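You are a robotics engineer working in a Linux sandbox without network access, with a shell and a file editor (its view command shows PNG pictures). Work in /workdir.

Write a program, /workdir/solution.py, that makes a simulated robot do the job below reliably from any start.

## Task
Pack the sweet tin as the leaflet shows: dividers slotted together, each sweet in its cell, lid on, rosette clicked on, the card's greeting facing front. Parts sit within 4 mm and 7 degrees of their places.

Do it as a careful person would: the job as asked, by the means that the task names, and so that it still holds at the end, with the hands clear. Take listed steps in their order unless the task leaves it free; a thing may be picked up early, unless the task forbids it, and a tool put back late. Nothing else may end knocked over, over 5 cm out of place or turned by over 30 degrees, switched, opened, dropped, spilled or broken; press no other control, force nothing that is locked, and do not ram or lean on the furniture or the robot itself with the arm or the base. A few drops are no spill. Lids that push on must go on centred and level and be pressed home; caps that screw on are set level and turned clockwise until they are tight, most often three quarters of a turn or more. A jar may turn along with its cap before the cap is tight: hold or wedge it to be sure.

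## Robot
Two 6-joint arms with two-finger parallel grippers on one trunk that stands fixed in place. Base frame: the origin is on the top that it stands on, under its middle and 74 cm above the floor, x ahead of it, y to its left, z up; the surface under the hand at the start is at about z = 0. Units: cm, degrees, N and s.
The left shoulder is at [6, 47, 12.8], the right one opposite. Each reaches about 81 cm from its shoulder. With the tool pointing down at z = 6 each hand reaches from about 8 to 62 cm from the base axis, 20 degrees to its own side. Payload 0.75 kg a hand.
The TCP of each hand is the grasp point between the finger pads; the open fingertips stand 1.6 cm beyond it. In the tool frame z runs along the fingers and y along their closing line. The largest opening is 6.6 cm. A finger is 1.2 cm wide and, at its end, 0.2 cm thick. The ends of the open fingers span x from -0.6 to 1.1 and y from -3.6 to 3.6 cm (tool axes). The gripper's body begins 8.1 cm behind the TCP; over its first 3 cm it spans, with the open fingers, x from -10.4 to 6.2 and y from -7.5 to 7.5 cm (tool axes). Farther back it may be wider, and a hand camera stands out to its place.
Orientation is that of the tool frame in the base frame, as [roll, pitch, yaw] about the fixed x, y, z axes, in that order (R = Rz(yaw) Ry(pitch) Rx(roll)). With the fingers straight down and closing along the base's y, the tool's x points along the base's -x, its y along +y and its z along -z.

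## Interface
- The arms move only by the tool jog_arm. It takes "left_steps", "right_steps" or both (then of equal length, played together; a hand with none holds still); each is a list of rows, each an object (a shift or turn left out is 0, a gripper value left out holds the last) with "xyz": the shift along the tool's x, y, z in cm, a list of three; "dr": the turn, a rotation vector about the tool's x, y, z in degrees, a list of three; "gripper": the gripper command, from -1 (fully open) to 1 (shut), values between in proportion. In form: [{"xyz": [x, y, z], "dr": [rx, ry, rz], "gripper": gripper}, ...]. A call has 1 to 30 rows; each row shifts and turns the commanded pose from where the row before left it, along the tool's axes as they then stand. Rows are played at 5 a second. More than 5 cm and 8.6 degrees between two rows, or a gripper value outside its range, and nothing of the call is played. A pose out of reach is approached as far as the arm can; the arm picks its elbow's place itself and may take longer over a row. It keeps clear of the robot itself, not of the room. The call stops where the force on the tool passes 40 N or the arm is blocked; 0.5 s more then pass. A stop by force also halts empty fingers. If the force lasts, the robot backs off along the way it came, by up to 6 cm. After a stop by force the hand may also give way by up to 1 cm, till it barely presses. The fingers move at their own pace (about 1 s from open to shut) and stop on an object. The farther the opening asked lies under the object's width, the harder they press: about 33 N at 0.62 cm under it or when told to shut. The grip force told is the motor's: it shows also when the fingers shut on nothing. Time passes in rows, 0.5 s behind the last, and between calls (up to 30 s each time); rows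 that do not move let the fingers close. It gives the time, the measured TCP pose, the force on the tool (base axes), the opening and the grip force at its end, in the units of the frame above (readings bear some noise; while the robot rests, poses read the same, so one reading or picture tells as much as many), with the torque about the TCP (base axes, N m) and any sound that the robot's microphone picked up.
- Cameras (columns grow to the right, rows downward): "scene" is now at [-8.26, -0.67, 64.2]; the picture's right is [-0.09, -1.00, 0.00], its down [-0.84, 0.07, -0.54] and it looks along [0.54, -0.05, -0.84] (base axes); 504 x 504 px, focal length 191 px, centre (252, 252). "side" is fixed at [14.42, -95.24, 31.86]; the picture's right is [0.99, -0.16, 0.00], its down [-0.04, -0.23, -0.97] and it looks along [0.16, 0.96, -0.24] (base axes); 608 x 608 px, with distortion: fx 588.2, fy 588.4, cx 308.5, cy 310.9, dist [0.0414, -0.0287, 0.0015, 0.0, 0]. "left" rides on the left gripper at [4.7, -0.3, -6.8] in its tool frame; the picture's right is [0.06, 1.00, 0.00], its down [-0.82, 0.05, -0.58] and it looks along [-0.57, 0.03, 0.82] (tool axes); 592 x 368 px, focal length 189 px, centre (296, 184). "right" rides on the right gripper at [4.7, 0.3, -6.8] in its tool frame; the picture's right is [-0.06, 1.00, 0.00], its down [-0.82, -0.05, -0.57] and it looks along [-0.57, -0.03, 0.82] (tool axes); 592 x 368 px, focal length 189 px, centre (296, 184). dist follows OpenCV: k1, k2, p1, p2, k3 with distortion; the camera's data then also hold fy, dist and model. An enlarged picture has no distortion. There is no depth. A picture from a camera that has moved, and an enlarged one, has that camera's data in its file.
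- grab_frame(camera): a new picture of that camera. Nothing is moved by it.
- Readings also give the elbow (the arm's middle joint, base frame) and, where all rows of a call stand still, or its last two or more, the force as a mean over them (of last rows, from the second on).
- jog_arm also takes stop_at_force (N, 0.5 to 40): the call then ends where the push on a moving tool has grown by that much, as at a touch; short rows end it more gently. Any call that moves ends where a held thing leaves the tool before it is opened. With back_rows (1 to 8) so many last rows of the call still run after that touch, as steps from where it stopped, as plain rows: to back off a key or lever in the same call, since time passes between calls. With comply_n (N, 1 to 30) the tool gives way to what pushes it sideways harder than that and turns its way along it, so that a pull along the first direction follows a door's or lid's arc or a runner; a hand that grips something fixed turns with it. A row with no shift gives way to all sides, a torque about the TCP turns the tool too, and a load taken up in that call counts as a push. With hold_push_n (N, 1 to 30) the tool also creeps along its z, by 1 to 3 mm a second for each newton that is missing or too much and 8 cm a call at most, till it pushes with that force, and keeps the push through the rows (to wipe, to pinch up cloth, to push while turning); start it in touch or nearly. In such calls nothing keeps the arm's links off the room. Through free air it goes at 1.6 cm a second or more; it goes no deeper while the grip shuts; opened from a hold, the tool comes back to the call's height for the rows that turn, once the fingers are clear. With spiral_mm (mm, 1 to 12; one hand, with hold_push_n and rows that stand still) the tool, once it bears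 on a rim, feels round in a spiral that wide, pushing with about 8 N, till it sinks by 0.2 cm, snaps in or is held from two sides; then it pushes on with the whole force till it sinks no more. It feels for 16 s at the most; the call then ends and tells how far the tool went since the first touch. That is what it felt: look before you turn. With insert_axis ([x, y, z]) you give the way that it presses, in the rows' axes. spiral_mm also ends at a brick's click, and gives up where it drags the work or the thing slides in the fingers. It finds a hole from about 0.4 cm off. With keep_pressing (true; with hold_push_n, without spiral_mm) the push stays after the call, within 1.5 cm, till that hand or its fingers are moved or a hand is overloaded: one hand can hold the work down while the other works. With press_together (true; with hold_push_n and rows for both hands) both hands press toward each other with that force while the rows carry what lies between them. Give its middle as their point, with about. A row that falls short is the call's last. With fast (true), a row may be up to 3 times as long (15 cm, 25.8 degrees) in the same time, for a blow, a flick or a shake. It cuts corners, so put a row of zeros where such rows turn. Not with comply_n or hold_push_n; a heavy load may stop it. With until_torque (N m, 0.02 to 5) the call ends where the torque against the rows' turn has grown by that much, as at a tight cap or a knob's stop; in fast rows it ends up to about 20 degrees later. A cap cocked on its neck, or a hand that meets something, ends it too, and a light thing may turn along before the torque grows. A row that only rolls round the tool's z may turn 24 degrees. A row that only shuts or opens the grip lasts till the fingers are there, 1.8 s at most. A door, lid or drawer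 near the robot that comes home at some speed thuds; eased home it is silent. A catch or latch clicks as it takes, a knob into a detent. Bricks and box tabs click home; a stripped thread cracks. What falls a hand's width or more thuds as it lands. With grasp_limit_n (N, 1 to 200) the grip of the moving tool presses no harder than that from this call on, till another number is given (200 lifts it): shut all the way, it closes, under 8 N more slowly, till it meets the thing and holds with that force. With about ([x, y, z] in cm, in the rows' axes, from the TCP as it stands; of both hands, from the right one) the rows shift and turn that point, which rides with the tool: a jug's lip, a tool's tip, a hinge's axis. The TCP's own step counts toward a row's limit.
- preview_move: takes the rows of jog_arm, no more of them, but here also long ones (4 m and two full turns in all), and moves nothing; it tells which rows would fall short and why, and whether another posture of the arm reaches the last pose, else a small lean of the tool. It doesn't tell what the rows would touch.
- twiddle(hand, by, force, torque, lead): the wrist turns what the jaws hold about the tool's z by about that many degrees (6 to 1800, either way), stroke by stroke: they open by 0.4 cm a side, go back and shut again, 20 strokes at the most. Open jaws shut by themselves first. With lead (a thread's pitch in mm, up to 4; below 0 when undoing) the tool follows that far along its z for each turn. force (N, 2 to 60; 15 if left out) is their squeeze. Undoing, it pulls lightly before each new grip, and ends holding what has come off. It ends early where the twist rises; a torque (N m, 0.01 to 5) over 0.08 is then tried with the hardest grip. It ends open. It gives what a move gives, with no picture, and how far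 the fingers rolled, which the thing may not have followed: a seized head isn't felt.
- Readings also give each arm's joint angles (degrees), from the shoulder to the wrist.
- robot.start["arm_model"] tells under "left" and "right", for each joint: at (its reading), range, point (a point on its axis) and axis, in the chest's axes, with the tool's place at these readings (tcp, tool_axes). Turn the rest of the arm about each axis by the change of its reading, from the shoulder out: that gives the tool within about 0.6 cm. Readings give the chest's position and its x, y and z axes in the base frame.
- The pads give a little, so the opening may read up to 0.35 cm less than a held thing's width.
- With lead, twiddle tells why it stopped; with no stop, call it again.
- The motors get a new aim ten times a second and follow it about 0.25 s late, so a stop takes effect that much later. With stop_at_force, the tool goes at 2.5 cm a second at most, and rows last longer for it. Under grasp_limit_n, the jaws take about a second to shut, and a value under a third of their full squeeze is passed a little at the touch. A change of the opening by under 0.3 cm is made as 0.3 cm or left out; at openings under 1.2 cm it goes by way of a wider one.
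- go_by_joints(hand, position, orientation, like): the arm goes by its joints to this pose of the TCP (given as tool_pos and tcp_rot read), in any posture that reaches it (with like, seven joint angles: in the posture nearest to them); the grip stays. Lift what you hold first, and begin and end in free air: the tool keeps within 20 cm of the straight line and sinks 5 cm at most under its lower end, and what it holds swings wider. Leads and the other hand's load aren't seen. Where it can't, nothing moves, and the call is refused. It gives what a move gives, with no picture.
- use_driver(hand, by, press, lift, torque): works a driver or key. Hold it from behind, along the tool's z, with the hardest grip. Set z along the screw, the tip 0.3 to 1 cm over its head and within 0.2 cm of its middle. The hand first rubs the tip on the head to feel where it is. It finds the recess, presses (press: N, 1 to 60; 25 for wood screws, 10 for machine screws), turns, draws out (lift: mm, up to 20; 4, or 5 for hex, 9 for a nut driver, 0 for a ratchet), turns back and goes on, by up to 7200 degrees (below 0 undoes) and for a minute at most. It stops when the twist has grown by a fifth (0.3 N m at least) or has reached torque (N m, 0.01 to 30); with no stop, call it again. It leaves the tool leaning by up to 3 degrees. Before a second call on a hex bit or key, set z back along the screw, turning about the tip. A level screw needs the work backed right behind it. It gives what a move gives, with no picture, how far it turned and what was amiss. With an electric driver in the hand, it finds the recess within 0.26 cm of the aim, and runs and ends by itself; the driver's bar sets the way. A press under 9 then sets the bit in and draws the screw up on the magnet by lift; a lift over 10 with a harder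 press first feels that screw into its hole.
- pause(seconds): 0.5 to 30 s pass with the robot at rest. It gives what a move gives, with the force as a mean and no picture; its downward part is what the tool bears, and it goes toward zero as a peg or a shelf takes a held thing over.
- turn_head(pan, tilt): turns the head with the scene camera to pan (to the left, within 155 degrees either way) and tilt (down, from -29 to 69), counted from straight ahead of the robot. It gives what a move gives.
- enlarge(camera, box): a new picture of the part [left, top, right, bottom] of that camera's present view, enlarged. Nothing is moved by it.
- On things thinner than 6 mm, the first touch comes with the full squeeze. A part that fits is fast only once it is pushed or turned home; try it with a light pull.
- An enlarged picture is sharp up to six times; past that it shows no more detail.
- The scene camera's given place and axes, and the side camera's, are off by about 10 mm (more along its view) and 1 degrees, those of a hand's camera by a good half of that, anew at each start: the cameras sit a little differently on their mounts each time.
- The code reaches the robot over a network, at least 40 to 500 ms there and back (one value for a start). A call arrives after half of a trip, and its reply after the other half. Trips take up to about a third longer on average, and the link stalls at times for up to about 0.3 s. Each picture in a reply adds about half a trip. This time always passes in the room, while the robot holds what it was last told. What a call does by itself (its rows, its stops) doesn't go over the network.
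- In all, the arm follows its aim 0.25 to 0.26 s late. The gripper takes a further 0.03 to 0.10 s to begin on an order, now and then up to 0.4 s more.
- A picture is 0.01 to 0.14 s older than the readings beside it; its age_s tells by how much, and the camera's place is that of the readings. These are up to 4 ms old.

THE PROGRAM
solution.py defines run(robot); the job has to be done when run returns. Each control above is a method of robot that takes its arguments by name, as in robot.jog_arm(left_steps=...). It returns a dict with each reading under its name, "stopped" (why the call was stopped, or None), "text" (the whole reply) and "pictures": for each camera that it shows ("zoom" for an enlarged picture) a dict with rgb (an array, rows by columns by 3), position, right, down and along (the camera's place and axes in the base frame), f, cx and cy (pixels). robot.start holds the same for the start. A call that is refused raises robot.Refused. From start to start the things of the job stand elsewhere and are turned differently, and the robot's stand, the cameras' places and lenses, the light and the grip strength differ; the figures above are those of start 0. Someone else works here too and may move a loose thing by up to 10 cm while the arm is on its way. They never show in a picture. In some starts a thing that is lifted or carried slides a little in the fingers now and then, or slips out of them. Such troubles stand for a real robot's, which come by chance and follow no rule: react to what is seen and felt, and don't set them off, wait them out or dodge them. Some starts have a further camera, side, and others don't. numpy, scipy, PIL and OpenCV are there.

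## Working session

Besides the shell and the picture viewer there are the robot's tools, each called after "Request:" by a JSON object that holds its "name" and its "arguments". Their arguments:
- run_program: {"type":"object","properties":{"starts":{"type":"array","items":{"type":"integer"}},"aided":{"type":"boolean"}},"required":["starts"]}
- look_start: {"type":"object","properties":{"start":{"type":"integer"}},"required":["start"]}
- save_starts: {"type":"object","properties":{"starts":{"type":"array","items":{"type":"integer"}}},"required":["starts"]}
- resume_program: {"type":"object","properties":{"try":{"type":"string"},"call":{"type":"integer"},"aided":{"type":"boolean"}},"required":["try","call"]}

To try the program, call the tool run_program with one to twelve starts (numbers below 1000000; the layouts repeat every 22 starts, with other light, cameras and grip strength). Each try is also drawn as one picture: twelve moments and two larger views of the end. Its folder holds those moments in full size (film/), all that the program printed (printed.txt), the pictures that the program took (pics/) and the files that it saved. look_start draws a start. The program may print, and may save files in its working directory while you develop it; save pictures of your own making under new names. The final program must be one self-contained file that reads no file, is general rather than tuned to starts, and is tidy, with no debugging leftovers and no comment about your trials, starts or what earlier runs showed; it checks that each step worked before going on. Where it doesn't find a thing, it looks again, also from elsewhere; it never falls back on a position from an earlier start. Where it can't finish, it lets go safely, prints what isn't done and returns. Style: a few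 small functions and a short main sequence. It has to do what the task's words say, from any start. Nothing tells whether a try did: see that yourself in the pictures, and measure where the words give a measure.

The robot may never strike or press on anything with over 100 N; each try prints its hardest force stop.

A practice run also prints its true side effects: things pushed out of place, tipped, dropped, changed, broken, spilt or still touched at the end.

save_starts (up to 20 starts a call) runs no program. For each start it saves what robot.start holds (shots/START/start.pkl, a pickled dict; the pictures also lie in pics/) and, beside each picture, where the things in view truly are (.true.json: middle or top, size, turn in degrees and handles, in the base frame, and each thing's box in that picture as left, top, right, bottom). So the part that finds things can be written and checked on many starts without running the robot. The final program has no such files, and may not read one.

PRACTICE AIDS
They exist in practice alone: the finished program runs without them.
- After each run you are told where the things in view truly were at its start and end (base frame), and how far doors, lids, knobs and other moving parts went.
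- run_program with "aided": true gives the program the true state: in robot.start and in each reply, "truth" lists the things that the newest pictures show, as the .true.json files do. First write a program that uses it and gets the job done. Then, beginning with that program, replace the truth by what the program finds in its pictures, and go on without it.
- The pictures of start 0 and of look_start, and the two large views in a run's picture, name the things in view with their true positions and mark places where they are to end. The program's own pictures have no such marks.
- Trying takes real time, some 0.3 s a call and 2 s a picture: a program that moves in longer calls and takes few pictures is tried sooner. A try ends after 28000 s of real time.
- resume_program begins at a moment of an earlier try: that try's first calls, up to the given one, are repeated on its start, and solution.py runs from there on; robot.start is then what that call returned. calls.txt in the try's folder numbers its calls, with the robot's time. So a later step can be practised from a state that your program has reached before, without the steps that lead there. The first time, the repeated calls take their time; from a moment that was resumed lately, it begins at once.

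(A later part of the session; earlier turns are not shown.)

```bash
cd /workdir; ls; wc -l src/*.py; cat src/g_job.py
```

```text
__pycache__
build.py
cal.pkl
calls.py
case100.pkl
case100.py
dev
divstat.py
drift.py
ds2.pkl
ds2.py
ds3.py
e1.py
e2.py
e3.py
e4.py
ev.sh
final.py
lie2.py
lietest.py
mont.py
mos.pkl
pics
plot.py
runs
scan.py
shim.py
shots
solution.py
src
src_036
src_038
src_049
start0
sub.py
sw.py
sw2.pkl
sw2.py
sw3.py
sw4.pkl
sw4.py
t1.py
t10.py
t11.py
t12.py
t13.py
t14.py
t15.py
t16.py
t17.py
t18.py
t19.py
t2.py
t20.py
t21.py
t22.py
t23.py
t3.py
t4.py
t5.py
t6.py
t7.py
t8.py
t9.py
trimstat.py
v
   66 src/a_geometry.py
  243 src/b_arm.py
  289 src/c_vision.py
  323 src/d_things.py
   82 src/e_cameras.py
  377 src/f_bench.py
  116 src/fb_strays.py
  218 src/g_job.py
 1714 total


# ---------------------------------------------------------------- getting ready

FAR_STATIONS = [(-12, 8, 14, -50, 0), (-8, 8, 13, -90, 0), (-10, 14, 12, -60, 0)]
STATIONS = [(0, 6, 12, -90, 0), (2, 12, 15, -100, -10), (-4, 5, 11, 0, 0), (0, -2, 12, 60, 20), (6, 6, 11, -160, 10),
            (0, 18, 13, -80, 0)]


def calibrate(bench, arm, stations):
    """Learns the arm's camera mount and joint offsets by looking at the tin from stations; gives the views."""
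    (x, y), s, mounts, sightings, views = bench.tin[:2, 3], arm.sign, [], [], []
    bench.park(but=arm)
    arm.grip(FULL_OPENING)
    for dx, dy, z, yaw, tilt in stations:
        T = hand(x + dx, y + dy * s, z, yaw * s, tilt)
        if arm.reaches(T):
            arm.travel(T, 9)
            view = arm.camera.look()
            views.append(view)
            mounts += [mount for mount in [fit_mount(arm, view)] if mount is not None]
            fit = Fit([view], TIN, bench.tin, FREE, 1.5 if sightings else 3.)
            if mounts and fit.quality > 0.6:
                arm.camera.balance(view, fit.pose)
                sightings.append((arm.q, inv(view.place) @ fit.pose, fit.doubt))
                view.place = bench.tin @ inv(fit.pose) @ view.place
                misses = fit_joint_offsets(arm, np.median(mounts, 0), bench.tin, sightings)
    if len(sightings) < 0.6 * len(views) or not views or np.std(misses) > 2.5:
        raise Trouble('the %s hand does not see the tin where it should be' % arm.side)
    print('calibrated', arm.side, len(sightings), np.std(misses).round(2), arm.offsets.round(2), twist(arm.base).round(2), len(mounts), np.median(mounts, 0), np.ptp(mounts, axis=0)[:3])  #D
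    return views


def find_berth(bench):
    """A free place for the tin, square to the robot, where both hands reach all over it."""
    taken, quarters = bench.clutter(), round(heading(bench.tin) / 90)
    places = [pose(20 if quarters % 2 else 22, y, rz=90 * quarters) for y in np.arange(-8, 10, 0.2)]
    return max(places, key=lambda T: TIN.beyond(apply(inv(T), taken)).min(initial=1.) - 0.05 * abs(T[1, 3] - 2 * (quarters % 2 == 0)))


def wall_grasp(bench, goal):
    """A free hand and its grasp on a wall of the tin, by which it can slide the tin to goal."""
    walls = [pose(rz=90 * k) @ pose(x=(TIN.extent[k % 2] - TIN.wall) / 2) for k in range(4)]
    grasps = [wall @ hand(0, 0, TIN.height + 0.4, yaw) for wall in walls for yaw in (-90, 90)]
    options = [(arm.effort(bench.tin @ G) + arm.effort(goal @ G) + 0.1 * (bench.tin @ G)[0, 3], arm, G)
               for arm in bench.arms if arm.load is None for G in grasps]
    for cost, arm, grasp in sorted(options, key=lambda option: option[0]):
        arm.grip(TIN.opening)
        if cost < 100 and arm.reaches(raised(bench.tin @ grasp, 4), bench.tin @ grasp, goal @ grasp):
            return arm, grasp
    return None, None


def draw_tin_near(bench):
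    """Where the tin stands off its berth, a free hand takes it by a wall and slides it there."""
    goal = find_berth(bench)
    print('tin', twist(bench.tin), 'berth', twist(goal))  #D
    if bench.closed or apart(TIN, bench.tin, goal) < 3:
        return
    arm, grasp = wall_grasp(bench, goal)
    if arm is None:
        return
    if not bench.ready:
        calibrate(bench, arm, FAR_STATIONS)
    take(bench, arm, TIN, bench.tin, grasp)
    arm.load, start = None, on_table(arm.tool @ inv(grasp))
    for share in (0.3, 0.65, 1):
        arm.move(start @ pose(*share * twist(inv(start) @ goal)) @ grasp, 1.5, 0.3 if share == 1 else None)
    let_go(arm, TIN)
    bench.locate_tin()


def get_ready(bench):
    """Brings the tin within reach, tunes both arms by it and finds its front."""
    bench.locate_tin()
    bench.survey()
    draw_tin_near(bench)
    before = bench.tin
    views = [view for arm in bench.arms for view in calibrate(bench, arm, STATIONS)] + [bench.locate_tin()]
    if apart(TIN, before, bench.tin) > 0.5:
        raise Trouble('the tin has moved')
    bench.tin, bench.ready = right_way_round(views, TIN, bench.tin), True
    print('ready', twist(bench.tin))  #D


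# ---------------------------------------------------------------- the job

CHART = ['RGWR', 'YRYG', 'WYGW']
FILLING = ([(LONG, pose(0, y, TIN.floor)) for y in (2.75, -2.75)]
           + [(SHORT, pose(x, 0, TIN.floor, rz=90)) for x in (-5.5, 5.5, 0)]
           + [(sweet, pose(5.5 * c - 8.25, 5.5 - 5.5 * r, TIN.floor))
              for letter, sweet in SWEETS.items() for r in range(3) for c in range(4) if CHART[r][c] == letter])
STEPS = FILLING + [(LID, pose(z=LID.seat)), (ROSETTE, pose(z=LID.seat + LID.knob)),
                   (CARD, pose(0, LID.slot, LID.seat + LID.plate))]


def remaining(bench, steps=STEPS):
    return [(thing, place) for thing, place in steps if all(norm((place - P)[:3, 3]) > 0.1 for _, P in bench.packed)]


def seated(thing, goal, found):
    miss = twist(inv(goal) @ found)
    return norm(miss[:2]) < thing.leeway and miss[2] < 0.35 and norm(miss[3:]) < 4


def sources(bench, thing):
    """Where to fetch such a thing from; one that has strayed into the tin comes first."""
    needed = sum(other is thing for other, _ in remaining(bench))
    for look in (bench.survey, bench.tour):
        if len(bench.find(thing)) < needed:
            look()
            bench.find(thing)
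            bench.seek(thing)
        for _ in range(4):
            if len(bench.find(thing)) >= needed or not isinstance(thing, Sweet) or not recover(bench, thing):
                break
    for views, lift in product((bench.views, bench.tiles), thing.perches):
        if not bench.find(thing):
            bench.views = views
            bench.seek(thing, lift, 5 * thing.oblong)
    found = bench.find(thing)
    if len(found) < needed and bench.errand and bench.errand.arrived:
        raise Trouble('a %s has gone astray' % thing.name)
    return [T for T in found if bench.holds(T)] or found


def install(bench, thing, place):
    """Brings one thing to its place, going on from wherever an earlier go was broken off."""
    for _ in range(4):
        errand = bench.errand
        if errand is None or errand.arm.load is None:
            found = inspect(bench, errand) if errand and errand.arrived else None
            if found is not None and seated(thing, errand.goal, found) and thing.sound in errand.arm.heard:
                bench.packed.append((thing, errand.goal))
                bench.errand, bench.tried = None, []
                return
            errand = bench.errand = plan(bench, thing, sources(bench, thing) if found is None else [bench.tin @ found], place)
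            errand.arrived = found is not None
            bench.loose[thing] = [T for T in bench.find(thing) if norm((T - errand.source)[:2, 3]) > 1]
            bench.views = []
            take(bench, errand.arm, thing, errand.source, errand.grasp)
        put(bench, errand)
    raise Trouble('the %s does not sit right' % thing.name)


def recheck(bench):
    """Looks over the filled tin, and takes the sweets off the record that no longer sit in their places."""
    view = bench.locate_tin()
    for sweet, goal in those(Sweet, bench.packed):
        found = Fit([view], sweet, bench.tin @ goal, sweet.rest, 0.8).pose
        print('recheck', sweet.name, sweet.stands([view], found), twist(inv(bench.tin @ goal) @ found)[:3])  #D
        if not (sweet.stands([view], found) and seated(sweet, bench.tin @ goal, found)):
            found = inspect(bench, plan(bench, sweet, [bench.tin @ goal], goal))
            if found is None or not seated(sweet, goal, found):
                bench.packed = [(thing, place) for thing, place in bench.packed if place is not goal]


def put_back(bench):
    """Sets down what a hand still holds where it was taken from."""
    errand = bench.errand
    if errand and errand.arm.load is not None:
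        arm, T = errand.arm, errand.source @ inv(errand.arm.load)
        arm.travel(raised(T, 6), 9)
        with suppress(Trouble):
            arm.move(T, 0.6)
        let_go(arm, errand.thing)


def draw_back(bench):
    """Takes both hands up and out of the way; a hand that holds something keeps it."""
    for arm in bench.arms:
        arm.forget()
        if arm.tool[2, 3] < 12:
            if arm.load is None:
                arm.grip(min(arm.opening + 0.8, FULL_OPENING))
            arm.rise(12 - arm.tool[2, 3])
    bench.park()


def persist(bench, step, *details):
    """Does a step; after any trouble, draws back, takes stock and tries again."""
    for go in range(8):
        try:
            if go:
                draw_back(bench)
            if go and bench.ready:
                with suppress(Trouble):
                    bench.locate_tin()
                bench.survey()
                draw_tin_near(bench)
            return step(bench, *details)
        except (Trouble, bench.robot.Refused) as error:
            print('TROUBLE', error)  #D
            trouble = error
    raise Trouble(trouble)


def pack(bench, steps):
    for thing, place in remaining(bench, steps):
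        persist(bench, install, thing, place)


def run(robot):
    bench = Bench(robot)
    try:
        persist(bench, get_ready)
        pack(bench, FILLING)
        persist(bench, recheck)
        pack(bench, STEPS)
    except Trouble as trouble:
        print('Not done, as %s: %s' % (trouble, ', '.join(thing.name for thing, _ in remaining(bench))))
    for step in (put_back, draw_back, draw_back):
        with suppress(Trouble, robot.Refused):
            step(bench)


def said(arm):  #D
    return [l for l in arm.reply['text'].split('\n') if not l.startswith(('left_', 'right_', 'time', 'chest', 'head'))]  #D
```

```bash
cd /workdir; grep -n "STATE" runs/053_start135/printed.txt | tail -5; awk '/STATE s19/{f=1} f' runs/053_start135/printed.txt | head -120
```

```text
383:STATE s16 call 754 time 1332.3
402:STATE s17 call 791 time 1405.9
428:STATE s17 call 796 time 1418.5
449:STATE s18 call 840 time 1505.2
482:STATE s19 call 905 time 1618.1
STATE s19 call 905 time 1618.1
  #346 scene card q0.98 n118 [ 27.92 -39.4    0.71  89.57]
  #347 scene card q1.00 n118 [ 27.8  -39.27   0.94 -90.25]
  #353 scene card q0.99 n118 [ 27.96 -39.43   0.66 -90.45]
  #355 scene card q0.53 n93 [57.66 16.55  0.38 90.29]
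  #359 scene card q0.51 n61 [56.83 11.06  0.2  90.76]
  #364 scene card q0.53 n72 [57.03  3.49  0.58 79.21]
  #365 scene card q0.54 n70 [56.99  3.51  0.66 78.48]
plan card right 9.78 [ 27.8  -39.27   0.94  -0.     0.   -90.25] [22.26  8.88  4.8   0.    0.    0.36] [  38.96    0.   -175.73]
  #366 card q1.15 w0.66 n209 d [ 0.01 -0.55 -0.19 -0.   -0.   -0.23]
  #367 card q1.02 w0.60 n233 d [ 0.01  0.07 -0.09  0.    0.    0.22]
  #368 card q0.98 w0.60 n271 d [-0.02  0.02 -0.06  0.   -0.   -0.2 ]
took card 0.04 [ 0.01  0.04 -0.12  0.04 -0.07 -0.02]
TROUBLE the right hand cannot reach [18.9  8.9 13.9]
  #369 closed tin q0.90 w0.84 n491 d [ 0.29  0.23  0.33 -0.44  0.88  0.24]
tin [22.16  2.81  0.    0.    0.    0.24] berth [22.   2.8  0.   0.   0.   0. ]
TROUBLE the right hand cannot reach [18.8  9.  13.9]
  #370 closed tin q0.91 w0.85 n498 d [ 0.28  0.23  0.01 -0.02  0.02  0.24]
tin [22.16  2.8   0.    0.    0.    0.24] berth [22.   2.8  0.   0.   0.   0. ]
TROUBLE the right hand cannot reach [18.8  9.  13.9]
  #371 closed tin q0.89 w0.84 n491 d [ 0.58  0.23 -0.01  0.02 -0.01  0.24]
tin [22.16  2.81  0.    0.    0.    0.24] berth [22.   2.8  0.   0.   0.   0. ]
TROUBLE the right hand cannot reach [18.8  9.  13.9]
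  #372 closed tin q0.88 w0.82 n498 d [ 0.28  0.23  0.01 -0.02  0.01  0.23]
tin [22.16  2.8   0.    0.    0.    0.23] berth [22.   2.8  0.   0.   0.   0. ]
TROUBLE the right hand cannot reach [18.8  9.  13.9]
  #373 closed tin q0.91 w0.84 n498 d [0.28 0.23 0.   0.02 0.   0.24]
tin [22.16  2.81  0.    0.    0.    0.24] berth [22.   2.8  0.   0.   0.   0. ]
TROUBLE the right hand cannot reach [18.8  9.  13.9]
  #374 closed tin q0.91 w0.84 n498 d [ 0.28  0.23  0.   -0.01  0.01  0.23]
tin [22.16  2.8   0.    0.    0.    0.23] berth [22.   2.8  0.   0.   0.   0. ]
TROUBLE the right hand cannot reach [18.8  9.  13.9]
  #375 closed tin q0.89 w0.84 n491 d [ 0.58  0.23 -0.01  0.   -0.01  0.24]
tin [22.16  2.8   0.    0.    0.    0.24] berth [22.   2.8  0.   0.   0.   0. ]
TROUBLE the right hand cannot reach [18.8  9.  13.9]
Not done, as the right hand cannot reach [18.8  9.  13.9]: card
----------------------------------------------------------------------------------------------------------------------------------------------------------------------------------------------------------------------------------------------------------------------------------------------------------------------------------------------------------------------------------------------------------------------------------------------------------------------------------------------------------------------------------------------------------------------------------------------------------------------------------------------------------------------------------------------------------------------------------------------------------------------------------------------------------------------------------------------------------------------------------------------------------------------------------------------------------------------------------------------------------------------------------------------------------------------------------------------------------------------------------------------------------------------------------------------------------------------------------------------------------------------------------------------------------------------------------------------------------------------------------------------------------------------------------------------------------------------------------------------------------------------------------------------------------------------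--------------------------------------------------------------------------------------------------------------------------------------------------------------------------------------------------------------------------------------------------------------------------------------------------------------------------------------------------------------------------------------------------------------------------------------------------------------------------------------------------------------------------------------------------------------------------------------------------------------------------------------------------------------------------------------------------------------------------------------------------------------------------------------------------------------------------------------------------------------------------------------------------------------------------
```

```bash
cd /workdir; cat src/a_geometry.py src/b_arm.py
```

```text
from contextlib import suppress
from itertools import product

import cv2
import numpy as np
from scipy.spatial.transform import Rotation

inv, norm = np.linalg.inv, np.linalg.norm


class Trouble(Exception):
    """A step did not work out."""


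# ---------------------------------------------------------------- geometry (cm, degrees)

def pose(x=0., y=0., z=0., rx=0., ry=0., rz=0.):
    T = np.eye(4)
    T[:3, :3] = cv2.Rodrigues(np.radians([rx, ry, rz]).astype(float))[0]
    T[:3, 3] = x, y, z
    return T


def twist(T):
    return np.r_[T[:3, 3], Rotation.from_matrix(T[:3, :3]).as_rotvec(degrees=True)]


def frame(position, axes):
    return pose(*position, *Rotation.from_matrix(axes).as_rotvec(degrees=True))


def bearing(way):
    return np.degrees(np.arctan2(way[1], way[0]))


def heading(T):
    return bearing(T[:, 0])


def wrap(angle, period=360):
    return (angle + period / 2) % period - period / 2


def apply(T, points):
    return np.asarray(points, float) @ T[:3, :3].T + T[:3, 3]


def raised(T, height):
    return pose(z=height) @ T


def hand(x, y, z, yaw=0., tilt=0.):
    """Fingers down, camera looking toward yaw; a tilt swings the fingers to the camera's side."""
    return pose(x, y, z, rz=yaw) @ pose(ry=180 + tilt)


def least_squares(residual, x, spread, scale, weights=1.):
    """Robust Gauss-Newton with a prior of that spread about zero; gives x and its information."""
    x = np.array(x, float)
    for _ in range(3):
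        r = residual(x)
        J = np.stack([(residual(x + 1e-3 * e) - r) / 1e-3 for e in np.eye(len(x))], 1)
        weight = weights / (1 + (r / scale) ** 2) ** 2
        information = J.T @ (J * weight[:, None])
        x -= np.linalg.solve(information + np.diag(1 / spread ** 2), J.T @ (r * weight) + x / spread ** 2)
    return x, information


# ---------------------------------------------------------------- arms

JOINTS = [0, 1, 3, 4, 5, 6]
MOUNTS = {'left': pose(4.71, -0.28, -6.85, -28.088, -26.431, 83.65),
          'right': pose(4.71, 0.28, -6.85, -26.87, -28.525, 90.236)}
FULL_OPENING, MOST_TRIM = 6.6, np.array([0.6, 1., 1.1, 0.6, 0.8, 0.6])


def row(step):
    return {'xyz': step[:3].tolist(), 'dr': step[3:].tolist()}


class Arm:
    """One arm: kinematics with learnt joint offsets, and moves that make up for joint friction."""

    def __init__(self, robot, side):
        self.robot, self.side, self.reply = robot, side, robot.start
        model, chest = robot.start['arm_model'][side], np.array(robot.start['chest position'])
        self.zero = np.array(model['at'])[JOINTS]
        self.limits = np.array(model['range'])[JOINTS]
        self.pivots = np.array(model['point'])[JOINTS] + chest
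        self.axes = np.array(model['axis'])[JOINTS]
        self.axes /= norm(self.axes, axis=1)[:, None]
        self.tool_at_zero = frame(model['tcp'] + chest, np.transpose(model['tool_axes']))
        self.shoulder, self.sign = self.pivots[1], np.sign(self.pivots[1, 1])
        self.base, self.offsets, self.mount = np.eye(4), np.zeros(6), MOUNTS[side]
        self.lag_trim, self.camera = np.zeros((3, 6)), Camera(robot, self)
        self.q, self.command, self.load, self.heard = self.zero, None, None, ''
        self.take(robot.start)
        self.last_held = 0., self.tool[:3, 3]

    def forward(self, q):
        """Tool pose and Jacobian for joint angles q."""
        T, axes, pivots = np.eye(4), [], []
        for axis, pivot, turn in zip(self.axes, self.pivots, q - self.zero):
            axes.append(T[:3, :3] @ axis)
            pivots.append(apply(T, pivot))
            link = pose(0, 0, 0, *axis * turn)
            link[:3, 3] = pivot - link[:3, :3] @ pivot
            T = T @ link
        T = T @ self.tool_at_zero
        return T, np.vstack([np.radians(np.cross(axes, T[:3, 3] - pivots)).T, np.transpose(axes)])

    def inverse(self, T, q):
        """Joint angles near q for the tool pose T; None where there are none."""
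        for _ in range(25):
            now, J = self.forward(q)
            error = np.r_[T[:3, 3] - now[:3, 3], twist(T @ inv(now))[3:]]
            if abs(error).max() < 2e-3:
                return q
            step = np.linalg.solve(J.T @ J + 1e-5 * np.eye(6), J.T @ error)
            q = q + step * min(1, 20 / abs(step).max())
        return None

    def true_pose(self, q):
        return self.base @ self.forward(q + self.offsets)[0]

    @property
    def tool(self):
        return self.true_pose(self.q)

    def joints_for(self, T):
        """Joint readings that put the tool at T, with the elbow up; None if out of reach."""
        T = inv(self.base) @ T
        wrist = apply(T, [0, 0, -20]) - self.shoulder
        if norm(wrist) > 59.8:
            return None
        roll = wrap(heading(T @ pose(rz=90)) - 90 - bearing(wrist))
        sense = np.sign(self.axes[0, 2])
        q = self.inverse(T, np.array([sense * bearing(wrist), 15, 70, 0, 95, -sense * roll]))
        if q is None:
            return None
        q = q - self.offsets
        q[5] = wrap(q[5])
        return q if (q > self.limits[:, 0] + 3).all() and (q < self.limits[:, 1] - 3).all() else None

    def effort(self, T):
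        """How awkward the pose T is for this arm: about 0 at ease, 100 and more out of reach."""
        stretch = norm(apply(inv(self.base) @ T, [0, 0, -20]) - self.shoulder)
        out = T[:2, 3] - self.shoulder[:2]
        turn = abs(wrap(heading(T @ pose(rz=90)) - 90 - bearing(out)))
        return (100 * (stretch > 59.5 or turn > 165) + 0.5 * max(0, stretch - 56) + turn / 360
                + turn / 30 * (norm(out) < 19))

    def inward(self, T, distance, aside=0.):
        """The pose T shifted toward the shoulder, and to the side."""
        return pose(*apply(pose(rz=bearing(self.shoulder - T[:3, 3])), [distance, aside, 0])) @ T

    def reaches(self, *poses, margin=0.):
        """Whether the hand, open as it is, can pass through these poses without meeting the robot itself."""
        goals = [self.joints_for(T) for T in (*poses, raised(self.inward(poses[-1], margin), -0.5))]
        if any(q is None for q in goals):
            return False
        self.anchor()
        path = self.route(goals[0], 12) + goals[1:]
        commands = [self.command] + [self.forward(q + self.lag(q, np.zeros(6, int)))[0] for q in path]
        rows = [row(twist(inv(A) @ B)) for A, B in zip(commands, commands[1:])]
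        return 'fall short' not in self.robot.preview_move(**{self.side + '_steps': rows})['text']

    def lag(self, q, ways):
        """How far the command has to lead each joint that moves in its way (-1, 0 or 1)."""
        reach = norm(self.forward(q)[0][:2, 3] - self.shoulder[:2])
        sag = np.array([0, -0.35 - 0.021 * reach, -0.4, 0, 0, 0])
        friction = np.array([0.13, 0.5 + 0.011 * reach, 0.45, 0.2, 0.22, 0.2])
        trim = np.where(ways == 0, self.lag_trim[[1, -1]].mean(0), self.lag_trim[ways, range(6)])
        return sag + ways * friction + trim

    def take(self, reply):
        """Keeps the readings of a reply."""
        self.reply, self.heard = reply, self.heard + str(reply.get('heard') or '')
        read = frame(reply[self.side + '_tool_pos'],
                     Rotation.from_euler('xyz', reply[self.side + '_tcp_rot'], degrees=True).as_matrix())
        coarse = np.array(reply[self.side + '_joint angles'])[JOINTS]
        fine = self.inverse(read, coarse)
        self.q = coarse if fine is None else fine
        self.opening = reply[self.side + '_grip_width']

    def jog(self, rows, **options):
        self.take(self.robot.jog_arm(**{self.side + '_steps': rows}, **options))
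        stopped = self.reply['stopped']
        if self.load is not None:
            self.last_held = self.reply['time'], self.tool[:3, 3]
        if stopped or 'out of reach' in self.reply['text']:
            self.command = None
            if stopped and 'left the tool' in stopped:
                self.load = None
            raise Trouble('the %s arm fell short: %s' % (self.side, stopped or 'out of reach'))

    def forget(self):
        """Drops the reckoned command and the trims: both go astray where the hand is held back."""
        self.command, self.lag_trim = None, np.zeros((3, 6))

    def anchor(self):
        """Where the commanded pose is not known, commands the one at which the hand rests."""
        if self.command is not None:
            return
        T = self.forward(self.q + self.lag(self.q, np.zeros(6, int)))[0]
        angles = Rotation.from_matrix(T[:3, :3]).as_euler('xyz', degrees=True)
        self.take(self.robot.go_by_joints(hand=self.side, position=T[:3, 3].tolist(), orientation=angles.tolist(),
                                          like=list(self.reply[self.side + '_joint angles'])))
        self.command = T

    def play(self, path):
        """Runs through these joint angles and leaves no joint pulling; gives each joint's last way."""
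        self.anchor()
        ways, mark, commands = np.zeros(6, int), self.q, []
        for q in path:
            moved = abs(q - mark) > 0.025
            ways, mark = np.where(moved, np.sign(q - mark), ways).astype(int), np.where(moved, q, mark)
            commands.append(self.forward(q + self.lag(q, ways))[0])
        commands += commands[-1:] * 3 + [self.forward(path[-1] + self.lag(path[-1], 0 * ways))[0]]
        rows = []
        for T in commands:
            step = twist(inv(self.command) @ T)
            parts = int(max(norm(step[:3]) / 4.9, norm(step[3:]) / 8.4)) + 1
            for k in range(parts, 0, -1):
                part = twist(inv(self.command) @ T) / k
                rows.append(row(part))
                self.command = self.command @ pose(*part)
        for first in range(0, len(rows), 30):
            self.jog(rows[first:first + 30])
        return ways

    def route(self, goal, pace):
        """Joint angles along a sweep round the shoulder to goal, at most pace cm a row."""
        ends = [self.true_pose(q)[:3, 3] - self.shoulder for q in (self.q, goal)]
        polar = np.array([[norm(p[:2]), np.arctan2(p[1], p[0]), p[2]] for p in ends])
        rows = int(1.3 * max(norm(ends[1] - ends[0]) / pace, abs(goal - self.q)[3:].max() / 2 / pace)) + 1
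        path = []
        for t in np.arange(1, rows) / rows:
            t -= 0.3 * np.sin(2 * np.pi * t) / (2 * np.pi)
            q = self.q + t * (goal - self.q)
            radius, angle, height = polar[0] + t * (polar[1] - polar[0])
            T = self.true_pose(q)
            T[:3, 3] = self.shoulder + [radius * np.cos(angle), radius * np.sin(angle), height]
            exact = self.inverse(inv(self.base) @ T, q + self.offsets)
            path.append(q if exact is None else exact - self.offsets)
        return path + [goal]

    def move(self, T, pace=4., within=None, tries=5):
        """Goes to T; with within (cm), corrects until it is that near or bears on something."""
        goal = self.joints_for(T)
        if goal is None:
            raise Trouble('the %s hand cannot reach %s' % (self.side, T[:3, 3].round(1)))
        ways = self.play(self.route(goal, pace))
        for _ in range(tries if within else 0):
            if self.reply[self.side + '_ft_force'][2] > 5 and (self.tool - T)[2, 3] > 0.1:
                break
            trim = self.lag_trim[ways, range(6)]
            change = np.clip(0.5 * (goal - self.q), np.minimum(-0.2, -trim), np.maximum(0.2, -trim))
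            self.lag_trim[ways, range(6)] = np.clip(trim + change, -MOST_TRIM, MOST_TRIM)
            miss = twist(inv(T) @ self.tool)
            if max(norm(miss[:3]), norm(miss[3:]) / 5) < within:
                break
            ways = self.play([goal])
        short = norm((self.tool - T)[:3, 3])
        if short > (0.45 if within else 1.5):
            print('short', short.round(2))  #D
            self.forget()
        if short > 1.5:
            raise Trouble('something is in the way of the %s hand' % self.side)

    def drawn_in(self, T):
        """The pose T; at full stretch, as much nearer to the shoulder as it takes to reach it."""
        for _ in range(15):
            if self.joints_for(raised(T, 0.5)) is None:
                T = self.inward(T, 0.6)
        return T

    def rise(self, height, pace=1.):
        """Goes up, also where the commanded pose is not known."""
        T = self.drawn_in(raised(self.tool, height))
        if self.command is None:
            rows = int(height / pace) + 1
            self.jog([row(np.r_[(inv(self.tool) @ raised(T, 0.5))[:3, 3] / rows, 0, 0, 0])] * rows)
        else:
            self.move(T, pace)

    def press(self, force):
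        """Pushes straight down with that force."""
        self.command = None
        self.take(self.robot.jog_arm(**{self.side + '_steps': [{}] * 15}, hold_push_n=force))
        self.anchor()

    def travel(self, T, height):
        """Goes to T with the TCP at least that high on the way, and gently if it holds something."""
        if self.tool[2, 3] < height - 0.5 and norm((self.tool - T)[:2, 3]) > 2:
            self.rise(height - self.tool[2, 3], 2.)
        self.move(T, 4. if self.load is None else 2.)

    def park(self):
        x, y, z = (26, 40, 22) if self.load is None else (28, 36, 12)
        T = hand(x, y * self.sign, z, -20 * self.sign)
        if norm((self.tool - T)[:3, 3]) > 4:
            self.travel(T, 8)

    def grip(self, opening, force=200):
        """Sets the opening (0 shuts on whatever is between the fingers) and gives what it reads."""
        if opening == 0 or abs(opening - self.opening) > 0.15:
            self.jog([{'gripper': float(1 - 2 * opening / FULL_OPENING)}, {}], grasp_limit_n=force)
        return self.opening
```

```bash
cd /workdir; cat src/f_bench.py
```

```text
# ---------------------------------------------------------------- the bench

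TABLE = (29, 2), (27, 52)
HEAD_POSES = [(0, 58), (18, 66), (-18, 50)]
TOUR = [(14, 26, 0), (33, 26, 0), (30, 8, -150), (18, 12, -80)]


def apart(thing, A, B):
    """How far any corner of the thing moves between two poses."""
    corners = box(*np.outer(thing.extent, [-0.5, 0.5]) * thing.oblong, [0, thing.height])
    return norm(apply(A, corners) - apply(B, corners), axis=1).max()


def those(kind, things):
    return [(thing, T) for thing, T in things if isinstance(thing, kind)]


class Bench:
    """The robot, its last survey of the table, and the tin with what has gone into it."""

    def __init__(self, robot):
        self.robot, self.scene = robot, Camera(robot)
        self.arms = Arm(robot, 'left'), Arm(robot, 'right')
        self.tiles, self.views, self.loose, self.tried = [], [], {}, []
        self.tin, self.ready, self.packed, self.errand = None, False, [], None

    @property
    def closed(self):
        return any(thing is LID for thing, _ in self.packed)

    def contents(self, tin=None):
        return [(thing, (self.tin if tin is None else tin) @ place) for thing, place in self.packed]

    def looks(self, tin, others=()):
        """What the tin is known by just now, and the bodies that hide parts of that."""
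        if self.closed:
            return CLOSED_TIN, bodies([*others, *those(Rosette, self.contents(tin))])
        shell = GlazedTin if those(Lid, others) else Tin
        return shell(Grid(those(Divider, self.packed))), bodies([*others, *those(Sweet, self.contents(tin))])

    def park(self, but=None):
        for arm in self.arms:
            if arm is not but:
                arm.park()

    def survey(self):
        """Pictures the table from the head in enlarged tiles, with the arms out of the way."""
        self.park()
        self.scene.look()
        self.tiles = [self.scene.zoom(box([x, x + 29], [y, y + 38], [0, 4])) for x in (2, 29) for y in (-53, -17, 19)]
        self.views, self.loose = self.tiles, {}

    def tour(self):
        """Pictures the table from elsewhere: from each hand in turn, held high over it."""
        self.views = []
        for arm in self.arms:
            self.park(but=arm)
            arm.grip(FULL_OPENING)
            for T in filter(arm.reaches, [hand(x, y * arm.sign, 17, yaw * arm.sign, 15) for x, y, yaw in TOUR]):
                arm.travel(T, 14)
                self.views.append(arm.camera.look())

    def nearest(self, point):
        """Those of the last pictures of the table that were taken nearest to a point."""
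        least = min((norm(view.place[:3, 3] - point) for view in self.views if view.takes_in(point)), default=np.inf)
        return [view for view in self.views if norm(view.place[:3, 3] - point) < 1.3 * least]

    def find(self, thing):
        """Where such things stand free, going by the last pictures of the table."""
        if thing not in self.loose:
            if not self.views:
                self.survey()
            self.loose[thing] = []
            self.seek(thing)
        return self.loose[thing]

    def seek(self, thing, lift=0., slant=0.):
        """Notes such things that stand on the table or, with lift (cm), that have come to lie on the tin."""
        spread = (1, 1, 0.2 + slant / 6, slant, slant, 8 * thing.oblong)
        avoid = [] if lift else [(self.tin, np.add(LID.extent, 1))]
        enough = 0.8 if self.views is self.tiles and not lift else 0.7
        for guess in search(self.views, thing, *TABLE, avoid, most=10, lift=lift):
            views = self.nearest(guess[:3, 3])
            fit = Fit(views, thing, guess, spread, 1.2)
            if thing.label is not None:
                fit = Fit(views, thing, right_way_round(views, thing, fit.pose), spread, 0.4)
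            barred = self.encloses(fit.pose) if lift else self.holds(fit.pose) or self.doubts(thing, fit.pose)
            if (fit.quality > enough and thing.stands(views, fit.pose) and not barred
                    and all(norm((fit.pose - T)[:2, 3]) > 2 for T in self.loose[thing])):
                self.loose[thing].append(fit.pose)

    def doubts(self, thing, T):
        """Whether a sweet that, from the head, seems to stand at T has twice been reached for in vain."""
        vain = sum(norm((tool - T)[:2, 3]) < 2 for tool in self.tried)
        return isinstance(thing, Sweet) and self.views is self.tiles and vain > 1

    def clutter(self):
        """The points of the table between the trays that something other than the tin covers."""
        points, _ = colour_map([], None, (25, 0), (18, 24), 0, 0.2)
        rgb = np.max([view.colours(view.pixels(points)) for view in self.tiles], 0)
        tint = cv2.blur(rgb / (rgb[..., 1:2] + 1), (3, 3))
        own = np.min([TIN.beyond(apply(inv(self.tin), points - [behind, 0, 0])) for behind in (0, 2.5)], 0) < 0.2
        taken = (abs(tint - np.median(tint[~own], 0)).max(-1) > 0.08) & ~own
        return points[cv2.morphologyEx(taken.astype(np.uint8), cv2.MORPH_OPEN, np.ones((5, 5))) > 0]

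    def wariness(self, T):
        """A cost for taking hold at the tool pose T where much the same has been tried in this step."""
        return 0.3 * sum(norm(twist(inv(tool) @ T) / [2, 2, 1, 8, 8, 25]) < 1 for tool in self.tried)

    def holds(self, T):
        """Whether the pose T lies in or over the tin."""
        return TIN.beyond((inv(self.tin) @ T)[:3, 3]) < 0

    def encloses(self, T):
        """Whether the pose T lies under the lid of the closed tin."""
        return self.closed and self.holds(T) and T[2, 3] < LID.seat + 0.4

    def opening(self, thing, T):
        """How wide the fingers open round the thing at T: inside the tin, no wider than need be."""
        return thing.width + thing.release if self.holds(T) else thing.opening

    def locate_tin(self):
        """Finds the tin with the head's camera and levels that camera by it; gives the picture."""
        self.park()
        for pan, tilt in HEAD_POSES:
            self.robot.turn_head(pan=pan, tilt=tilt)
            view = self.tin_in(self.scene.look())
            if view:
                return view
        self.robot.turn_head(pan=HEAD_POSES[0][0], tilt=HEAD_POSES[0][1])
        raise Trouble('the tin is not to be seen')

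    def tin_in(self, wide):
        for guess in search([wide], CLOSED_TIN if self.closed else TIN, *TABLE, cell=0.3, most=3):
            if self.tin is not None and abs(wrap(heading(guess) - heading(self.tin))) > 90:
                guess = guess @ pose(rz=180)
            if not self.packed:
                self.scene.balance(wide, guess)
            view, (shell, covers) = self.scene.zoom_on(TIN, guess, 3), self.looks(guess)
            fit = best_fit([view], shell, guess, FREE, 1.5, covers, enough=0.7, also=2 * box([-1, 0, 1], [-1, 0, 1], [0]))
            if fit.quality > 0.7:
                self.tin = on_table(fit.pose)
                self.scene.levelling = self.tin @ inv(fit.pose) @ self.scene.levelling
                view.place = self.tin @ inv(fit.pose) @ view.place
                return view
        return None

    def sight_tin(self, views, others=()):
        """The tin's pose as a hand's camera has it, with those other things before it."""
        shell, covers = self.looks(self.tin, others)
        fit = Fit(views, shell, self.tin, (0.3, 0.3, 0.1, 0.3, 0.3, 0.7), 1., covers)
        if min(fit.shares) < 0.33:
            raise Trouble('the tin is not where it was')
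        self.tin = on_table(fit.pose)
        return fit.pose


# ---------------------------------------------------------------- taking and putting

class Errand:
    """A thing's way from its source to its goal (in the tin's frame), the arm and its grasp on the thing."""

    def __init__(self, thing, source, goal, arm, grasp):
        self.thing, self.source, self.goal, self.arm, self.grasp = thing, source, goal, arm, grasp
        self.arrived = False


def crowding(tool, fingers, things):
    """A cost that grows as the fingers, with the tool at that pose, come near those things."""
    gap = min(thing.distance(apply(inv(T) @ tool, fingers)).min() for thing, T in things)
    return 15 * max(0, 0.35 - gap) ** 2


def plan(bench, thing, sources, place):
    """The easiest errand from one of the sources to the place in the tin."""
    inside = [(TIN, bench.tin), *bench.contents()]
    around = inside + [(sweet, T) for sweet in SWEETS.values() if isinstance(thing, Sweet) for T in bench.find(sweet)]

    def rank(arm, grasp, poses, things):
        ranked = []
        for T in poses:
            cost = arm.effort(raised(T @ grasp, thing.heights[0])) + bench.wariness(T @ grasp)
            if cost < 100:
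                near = [(other, P) for other, P in things if other is TIN or 1 < norm((P - T)[:2, 3]) < 14]
                ranked.append((cost + crowding(T @ grasp, sweeps[bench.opening(thing, T)], near), T))
        return sorted(ranked, key=lambda entry: entry[0])[:3]

    sweeps = {opening: Fingers(opening).sweep(thing.width) for opening in (thing.opening, thing.width + thing.release)}
    options = []
    for arm in bench.arms:
        for grasp in thing.grasps:
            picks = rank(arm, grasp, [T @ pose(rz=turn) for T in sources for turn in thing.turns], around)
            puts = rank(arm, grasp, [bench.tin @ place @ pose(rz=turn) for turn in thing.turns], inside)
            slant_and_height = norm(grasp[:2, 2]) + 2 * apply(grasp, PADS)[2]
            options += [(a + b + slant_and_height, arm, T, grasp, P) for a, T in picks for b, P in puts]
    for margin, (cost, arm, T, grasp, P) in product((1., 0.), sorted(options, key=lambda option: option[0])[:60]):
        bench.park(but=arm)
        arm.grip(bench.opening(thing, T))
        if all(arm.reaches(raised(Q @ grasp, thing.heights[0]), Q @ grasp, margin=margin) for Q in (T, P)):
            print('plan', thing.name, arm.side, round(cost, 2), twist(T), twist(P), twist(pose(ry=180) @ grasp)[3:])  #D
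            bench.tried.append(T @ grasp)
            return Errand(thing, T, inv(bench.tin) @ P, arm, grasp)
    raise Trouble('no hand can bring the %s to its place' % thing.name if sources else 'no %s is to be seen' % thing.name)


def centred(thing, held):
    """The pose in the hand that a thing takes on as the pads close on it."""
    if thing.width == thing.extent[1] and thing.oblong:
        twisted = np.degrees(np.cross(held[:3, 1] * np.sign(held[1, 1]), [0, 1, 0]))
        held = pose(*PADS, *twisted) @ inv(pose(*PADS)) @ held
    return pose(y=-held[1, 3]) @ held


def take(bench, arm, thing, T, grasp):
    """Steers the hand down to the thing by sight and grips it."""
    bench.park(but=arm)
    arm.grip(bench.opening(thing, T))
    in_tin = inv(bench.tin) @ T

    def sight(T, slack=1.5, sag=0.3, enough=0.85):
        if thing.lookout is not None and bench.holds(T):
            return bench.sight_tin([arm.camera.look()], [(thing, T)]) @ in_tin
        fit = best_fit(arm.camera.study(thing, T), thing, T, (1, 1, sag, 0, 0, 4 * thing.oblong), slack, enough=enough)
        if fit.quality < 0.6 or fit.seen < 20 or bench.encloses(fit.pose):
            raise Trouble('the %s is not where it was' % thing.name)
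        return fit.pose

    clear = max(thing.height, bench.holds(T) * TIN.height - T[2, 3]) - apply(grasp, [0, 0, 1.6])[2] + 0.7
    arm.travel(raised(T @ grasp, clear + 2.5), 9)
    for height in (clear, 0):
        for _ in range(4):
            before, T = T, sight(T)
            if height or apart(thing, before, T) < 0.4:
                break
            arm.move(raised(T @ grasp, clear), 2., 0.15)
        arm.move(raised(T @ grasp, height), 2. if height else 0.7, 0.15)
    T = sight(T, 0.6, 0.03 if thing is CARD else 0.3, 0.7)
    if norm((T @ grasp - arm.tool)[:3, 3]) > 0.8:
        raise Trouble('the %s is not between the fingers' % thing.name)
    width = arm.grip(0, thing.squeeze)
    print('took', thing.name, width, twist(inv(T @ grasp) @ arm.tool).round(2))  #D
    if not thing.width - 0.4 < width < thing.width + 0.3:
        raise Trouble('the fingers did not close on the %s' % thing.name)
    arm.load = centred(thing, inv(arm.tool) @ T)


def let_go(arm, thing):
    """Opens the fingers clear of the thing and draws them up."""
    arm.load = None
    arm.grip(min(max(arm.opening, thing.width - 0.2) + thing.release, FULL_OPENING))
    arm.rise(4.)


def fit_load(arm, thing, load, views, covers=()):
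    return best_fit(views, thing, arm.tool @ load, thing.play, 0.8, covers, apply(inv(load), PADS), 0.6)


def sight_swing(arm, divider, least, most):
    """Notes how far, within those degrees, the far end of a held divider has swung down about the pads."""
    loads = [pose(*PADS, ry=turn) @ pose(*-PADS) @ arm.load for turn in np.arange(least, most, 0.5)]
    ends = np.array([apply(arm.tool @ load, divider.far_end) for load in loads])
    views = arm.camera.study(divider, arm.tool @ arm.load)
    view = arm.camera.zoom(np.vstack(ends))
    rgb = view.colours(view.pixels(ends))
    swung = loads[np.argmin(np.cumsum(np.where((divider.colour(rgb) > 0).any(1), 1, -1 * ~robot_black(rgb[:, 2]))))]
    print('swing', twist(inv(arm.load) @ swung)[4].round(1))  #D
    if apart(divider, arm.load, swung) > 0.4:
        before = fit_load(arm, divider, arm.load, views)
        after = fit_load(arm, divider, swung, arm.camera.study(divider, arm.tool @ swung))
        print('swing fits', before.shares, after.shares)  #D
        if after.shares[0] > max(before.shares[0] - 0.05, 0.3):
            arm.load = inv(arm.tool) @ after.pose


def carry(bench, errand):
    """Draws the thing up from where it stood and brings it over its goal; a divider high enough to swing."""
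    arm, thing, goal = errand.arm, errand.thing, bench.tin @ errand.goal
    top = max(T[2, 3] + other.height for other, T in [(CARD, pose(z=TRAY)), *bench.contents()])
    arm.rise(2., 0.7)
    if isinstance(thing, Divider):
        high = raised(goal, thing.extent[0] / 2) @ inv(arm.load)
        arm.travel(arm.drawn_in(high), high[2, 3])
        sight_swing(arm, thing, -1, 40)
    overs = [raised(goal, thing.heights[0] + up) @ inv(arm.load) for up in (0.4, 1, 1.6)]
    arm.travel(max(overs, key=lambda T: T[2, 3] - arm.effort(T)), top + 2 + (arm.tool - arm.tool @ arm.load)[2, 3])


def line_up(bench, errand, nudge):
    """Lowers the held thing in stages, lining it up by sight at each; gives its goal in the room.

    A divider is measured only above the rim, as the walls shade its ends farther down."""
    arm, thing, stage = errand.arm, errand.thing, 0
    for _ in range(12):
        views = arm.camera.study(thing, arm.tool @ arm.load)
        tin = bench.sight_tin(views[:1], [(thing, arm.tool @ arm.load)])
        if stage == 0 or not isinstance(thing, Divider):
            fit = fit_load(arm, thing, arm.load, views, bodies(bench.contents(tin)) * thing.blends_in)
            arm.load = inv(arm.tool) @ fit.pose if fit.quality > 0.4 and fit.seen > 40 else arm.load
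        goal = arm.inward(tin @ errand.goal, *nudge)
        print('stage', stage, 'miss', twist(inv(raised(goal, thing.heights[stage])) @ arm.tool @ arm.load), 'held', twist(pose(ry=180) @ arm.load))  #D
        stage += apart(thing, arm.tool @ arm.load, raised(goal, thing.heights[stage])) < 2 * thing.tolerance
        if stage == len(thing.heights):
            return goal
        arm.move(raised(goal, thing.heights[stage]) @ inv(arm.load), 0.6, 0.7 * thing.tolerance)
    raise Trouble('the %s does not line up' % thing.name)


def goes_in(errand, goal):
    """Lowers the lined-up thing the rest of the way and presses a tight fit home; False if it catches on something."""
    arm, thing = errand.arm, errand.thing
    top, bottom = thing.heights[-1], thing.drop
    for height in np.linspace(top, bottom, int((top - bottom) / 1.7) + 2)[1:]:
        T = raised(goal, height) @ inv(arm.load)
        arm.move(T, 0.6)
        print('down', twist(inv(goal) @ arm.tool @ arm.load), arm.reply[arm.side + '_ft_force'])  #D
        if not thing.pushes and (arm.tool - T)[2, 3] > (0.5 if height > bottom else thing.last_bit):
            return False
        if not thing.pushes and norm((arm.tool - T)[:3, 3]) > thing.tolerance:
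            arm.move(T, 0.6, 0.7 * thing.tolerance, 3)
    for force in thing.pushes:
        arm.press(force)
        print('pressed', force, twist(inv(goal) @ arm.tool @ arm.load), arm.heard)  #D
        if (arm.tool @ arm.load - goal)[2, 3] > 0.4:
            return False
        if thing.sound in arm.heard:
            break
    return True


def press_on_top(arm, thing, T):
    """Presses the thing at T home with the ends of the shut fingers."""
    top = T @ pinch(0, thing.height + 0.5, heading(inv(T) @ arm.tool @ pose(rz=90)) - 90)
    arm.grip(0)
    arm.move(raised(top, 1.5), 1., 0.1)
    arm.press(30)
    arm.rise(4.)


def put(bench, errand):
    """Sets the held thing in its place and lets go; what has not clicked yet is pressed from above."""
    arm, thing = errand.arm, errand.thing
    carry(bench, errand)
    errand.arrived, arm.heard = True, ''
    for nudge in thing.nudges:
        if goes_in(errand, line_up(bench, errand, nudge)):
            break
        arm.rise(2.5, 0.7)
        if isinstance(thing, Divider):
            sight_swing(arm, thing, -22, 6)
    else:
        raise Trouble('the %s does not go in' % thing.name)
    let_go(arm, thing)
    for _ in range(2):
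        if thing.sound not in arm.heard:
            press_on_top(arm, thing, bench.tin @ errand.goal)


def inspect(bench, errand):
    """The pose in the tin's frame at which the thing has come to rest; None if it is not by its goal."""
    arm, thing, goal = errand.arm, errand.thing, bench.tin @ errand.goal
    if thing.lookout is None:
        lookout = raised(goal @ errand.grasp, 5.)
    else:
        lookout = min((goal @ pose(rz=turn) @ thing.lookout for turn in (0, 180)), key=arm.effort)
        arm.grip(FULL_OPENING)
    if norm(twist(inv(lookout) @ arm.tool)) > 4:
        arm.move(arm.drawn_in(lookout))
    views = arm.camera.study(thing, goal)
    tin = bench.tin if thing is LID else bench.sight_tin(views[:1], [(thing, goal)])
    covers = bodies(bench.contents(tin)) * thing.blends_in
    fit = best_fit(views, thing, tin @ errand.goal, thing.rest, 1., covers, also=thing.hitches)
    print('inspect', thing.name, round(fit.quality, 2), fit.shares, twist(inv(tin @ errand.goal) @ fit.pose))  #D
    found = right_way_round(views, thing, fit.pose) if thing is CARD else fit.pose
    plain = max(fit.shares) > 0.4 if thing.oblong else fit.quality > 0.5
    return inv(tin) @ found if plain and (found - goal)[2, 3] > -0.8 and thing.stands(views, found) else None
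```

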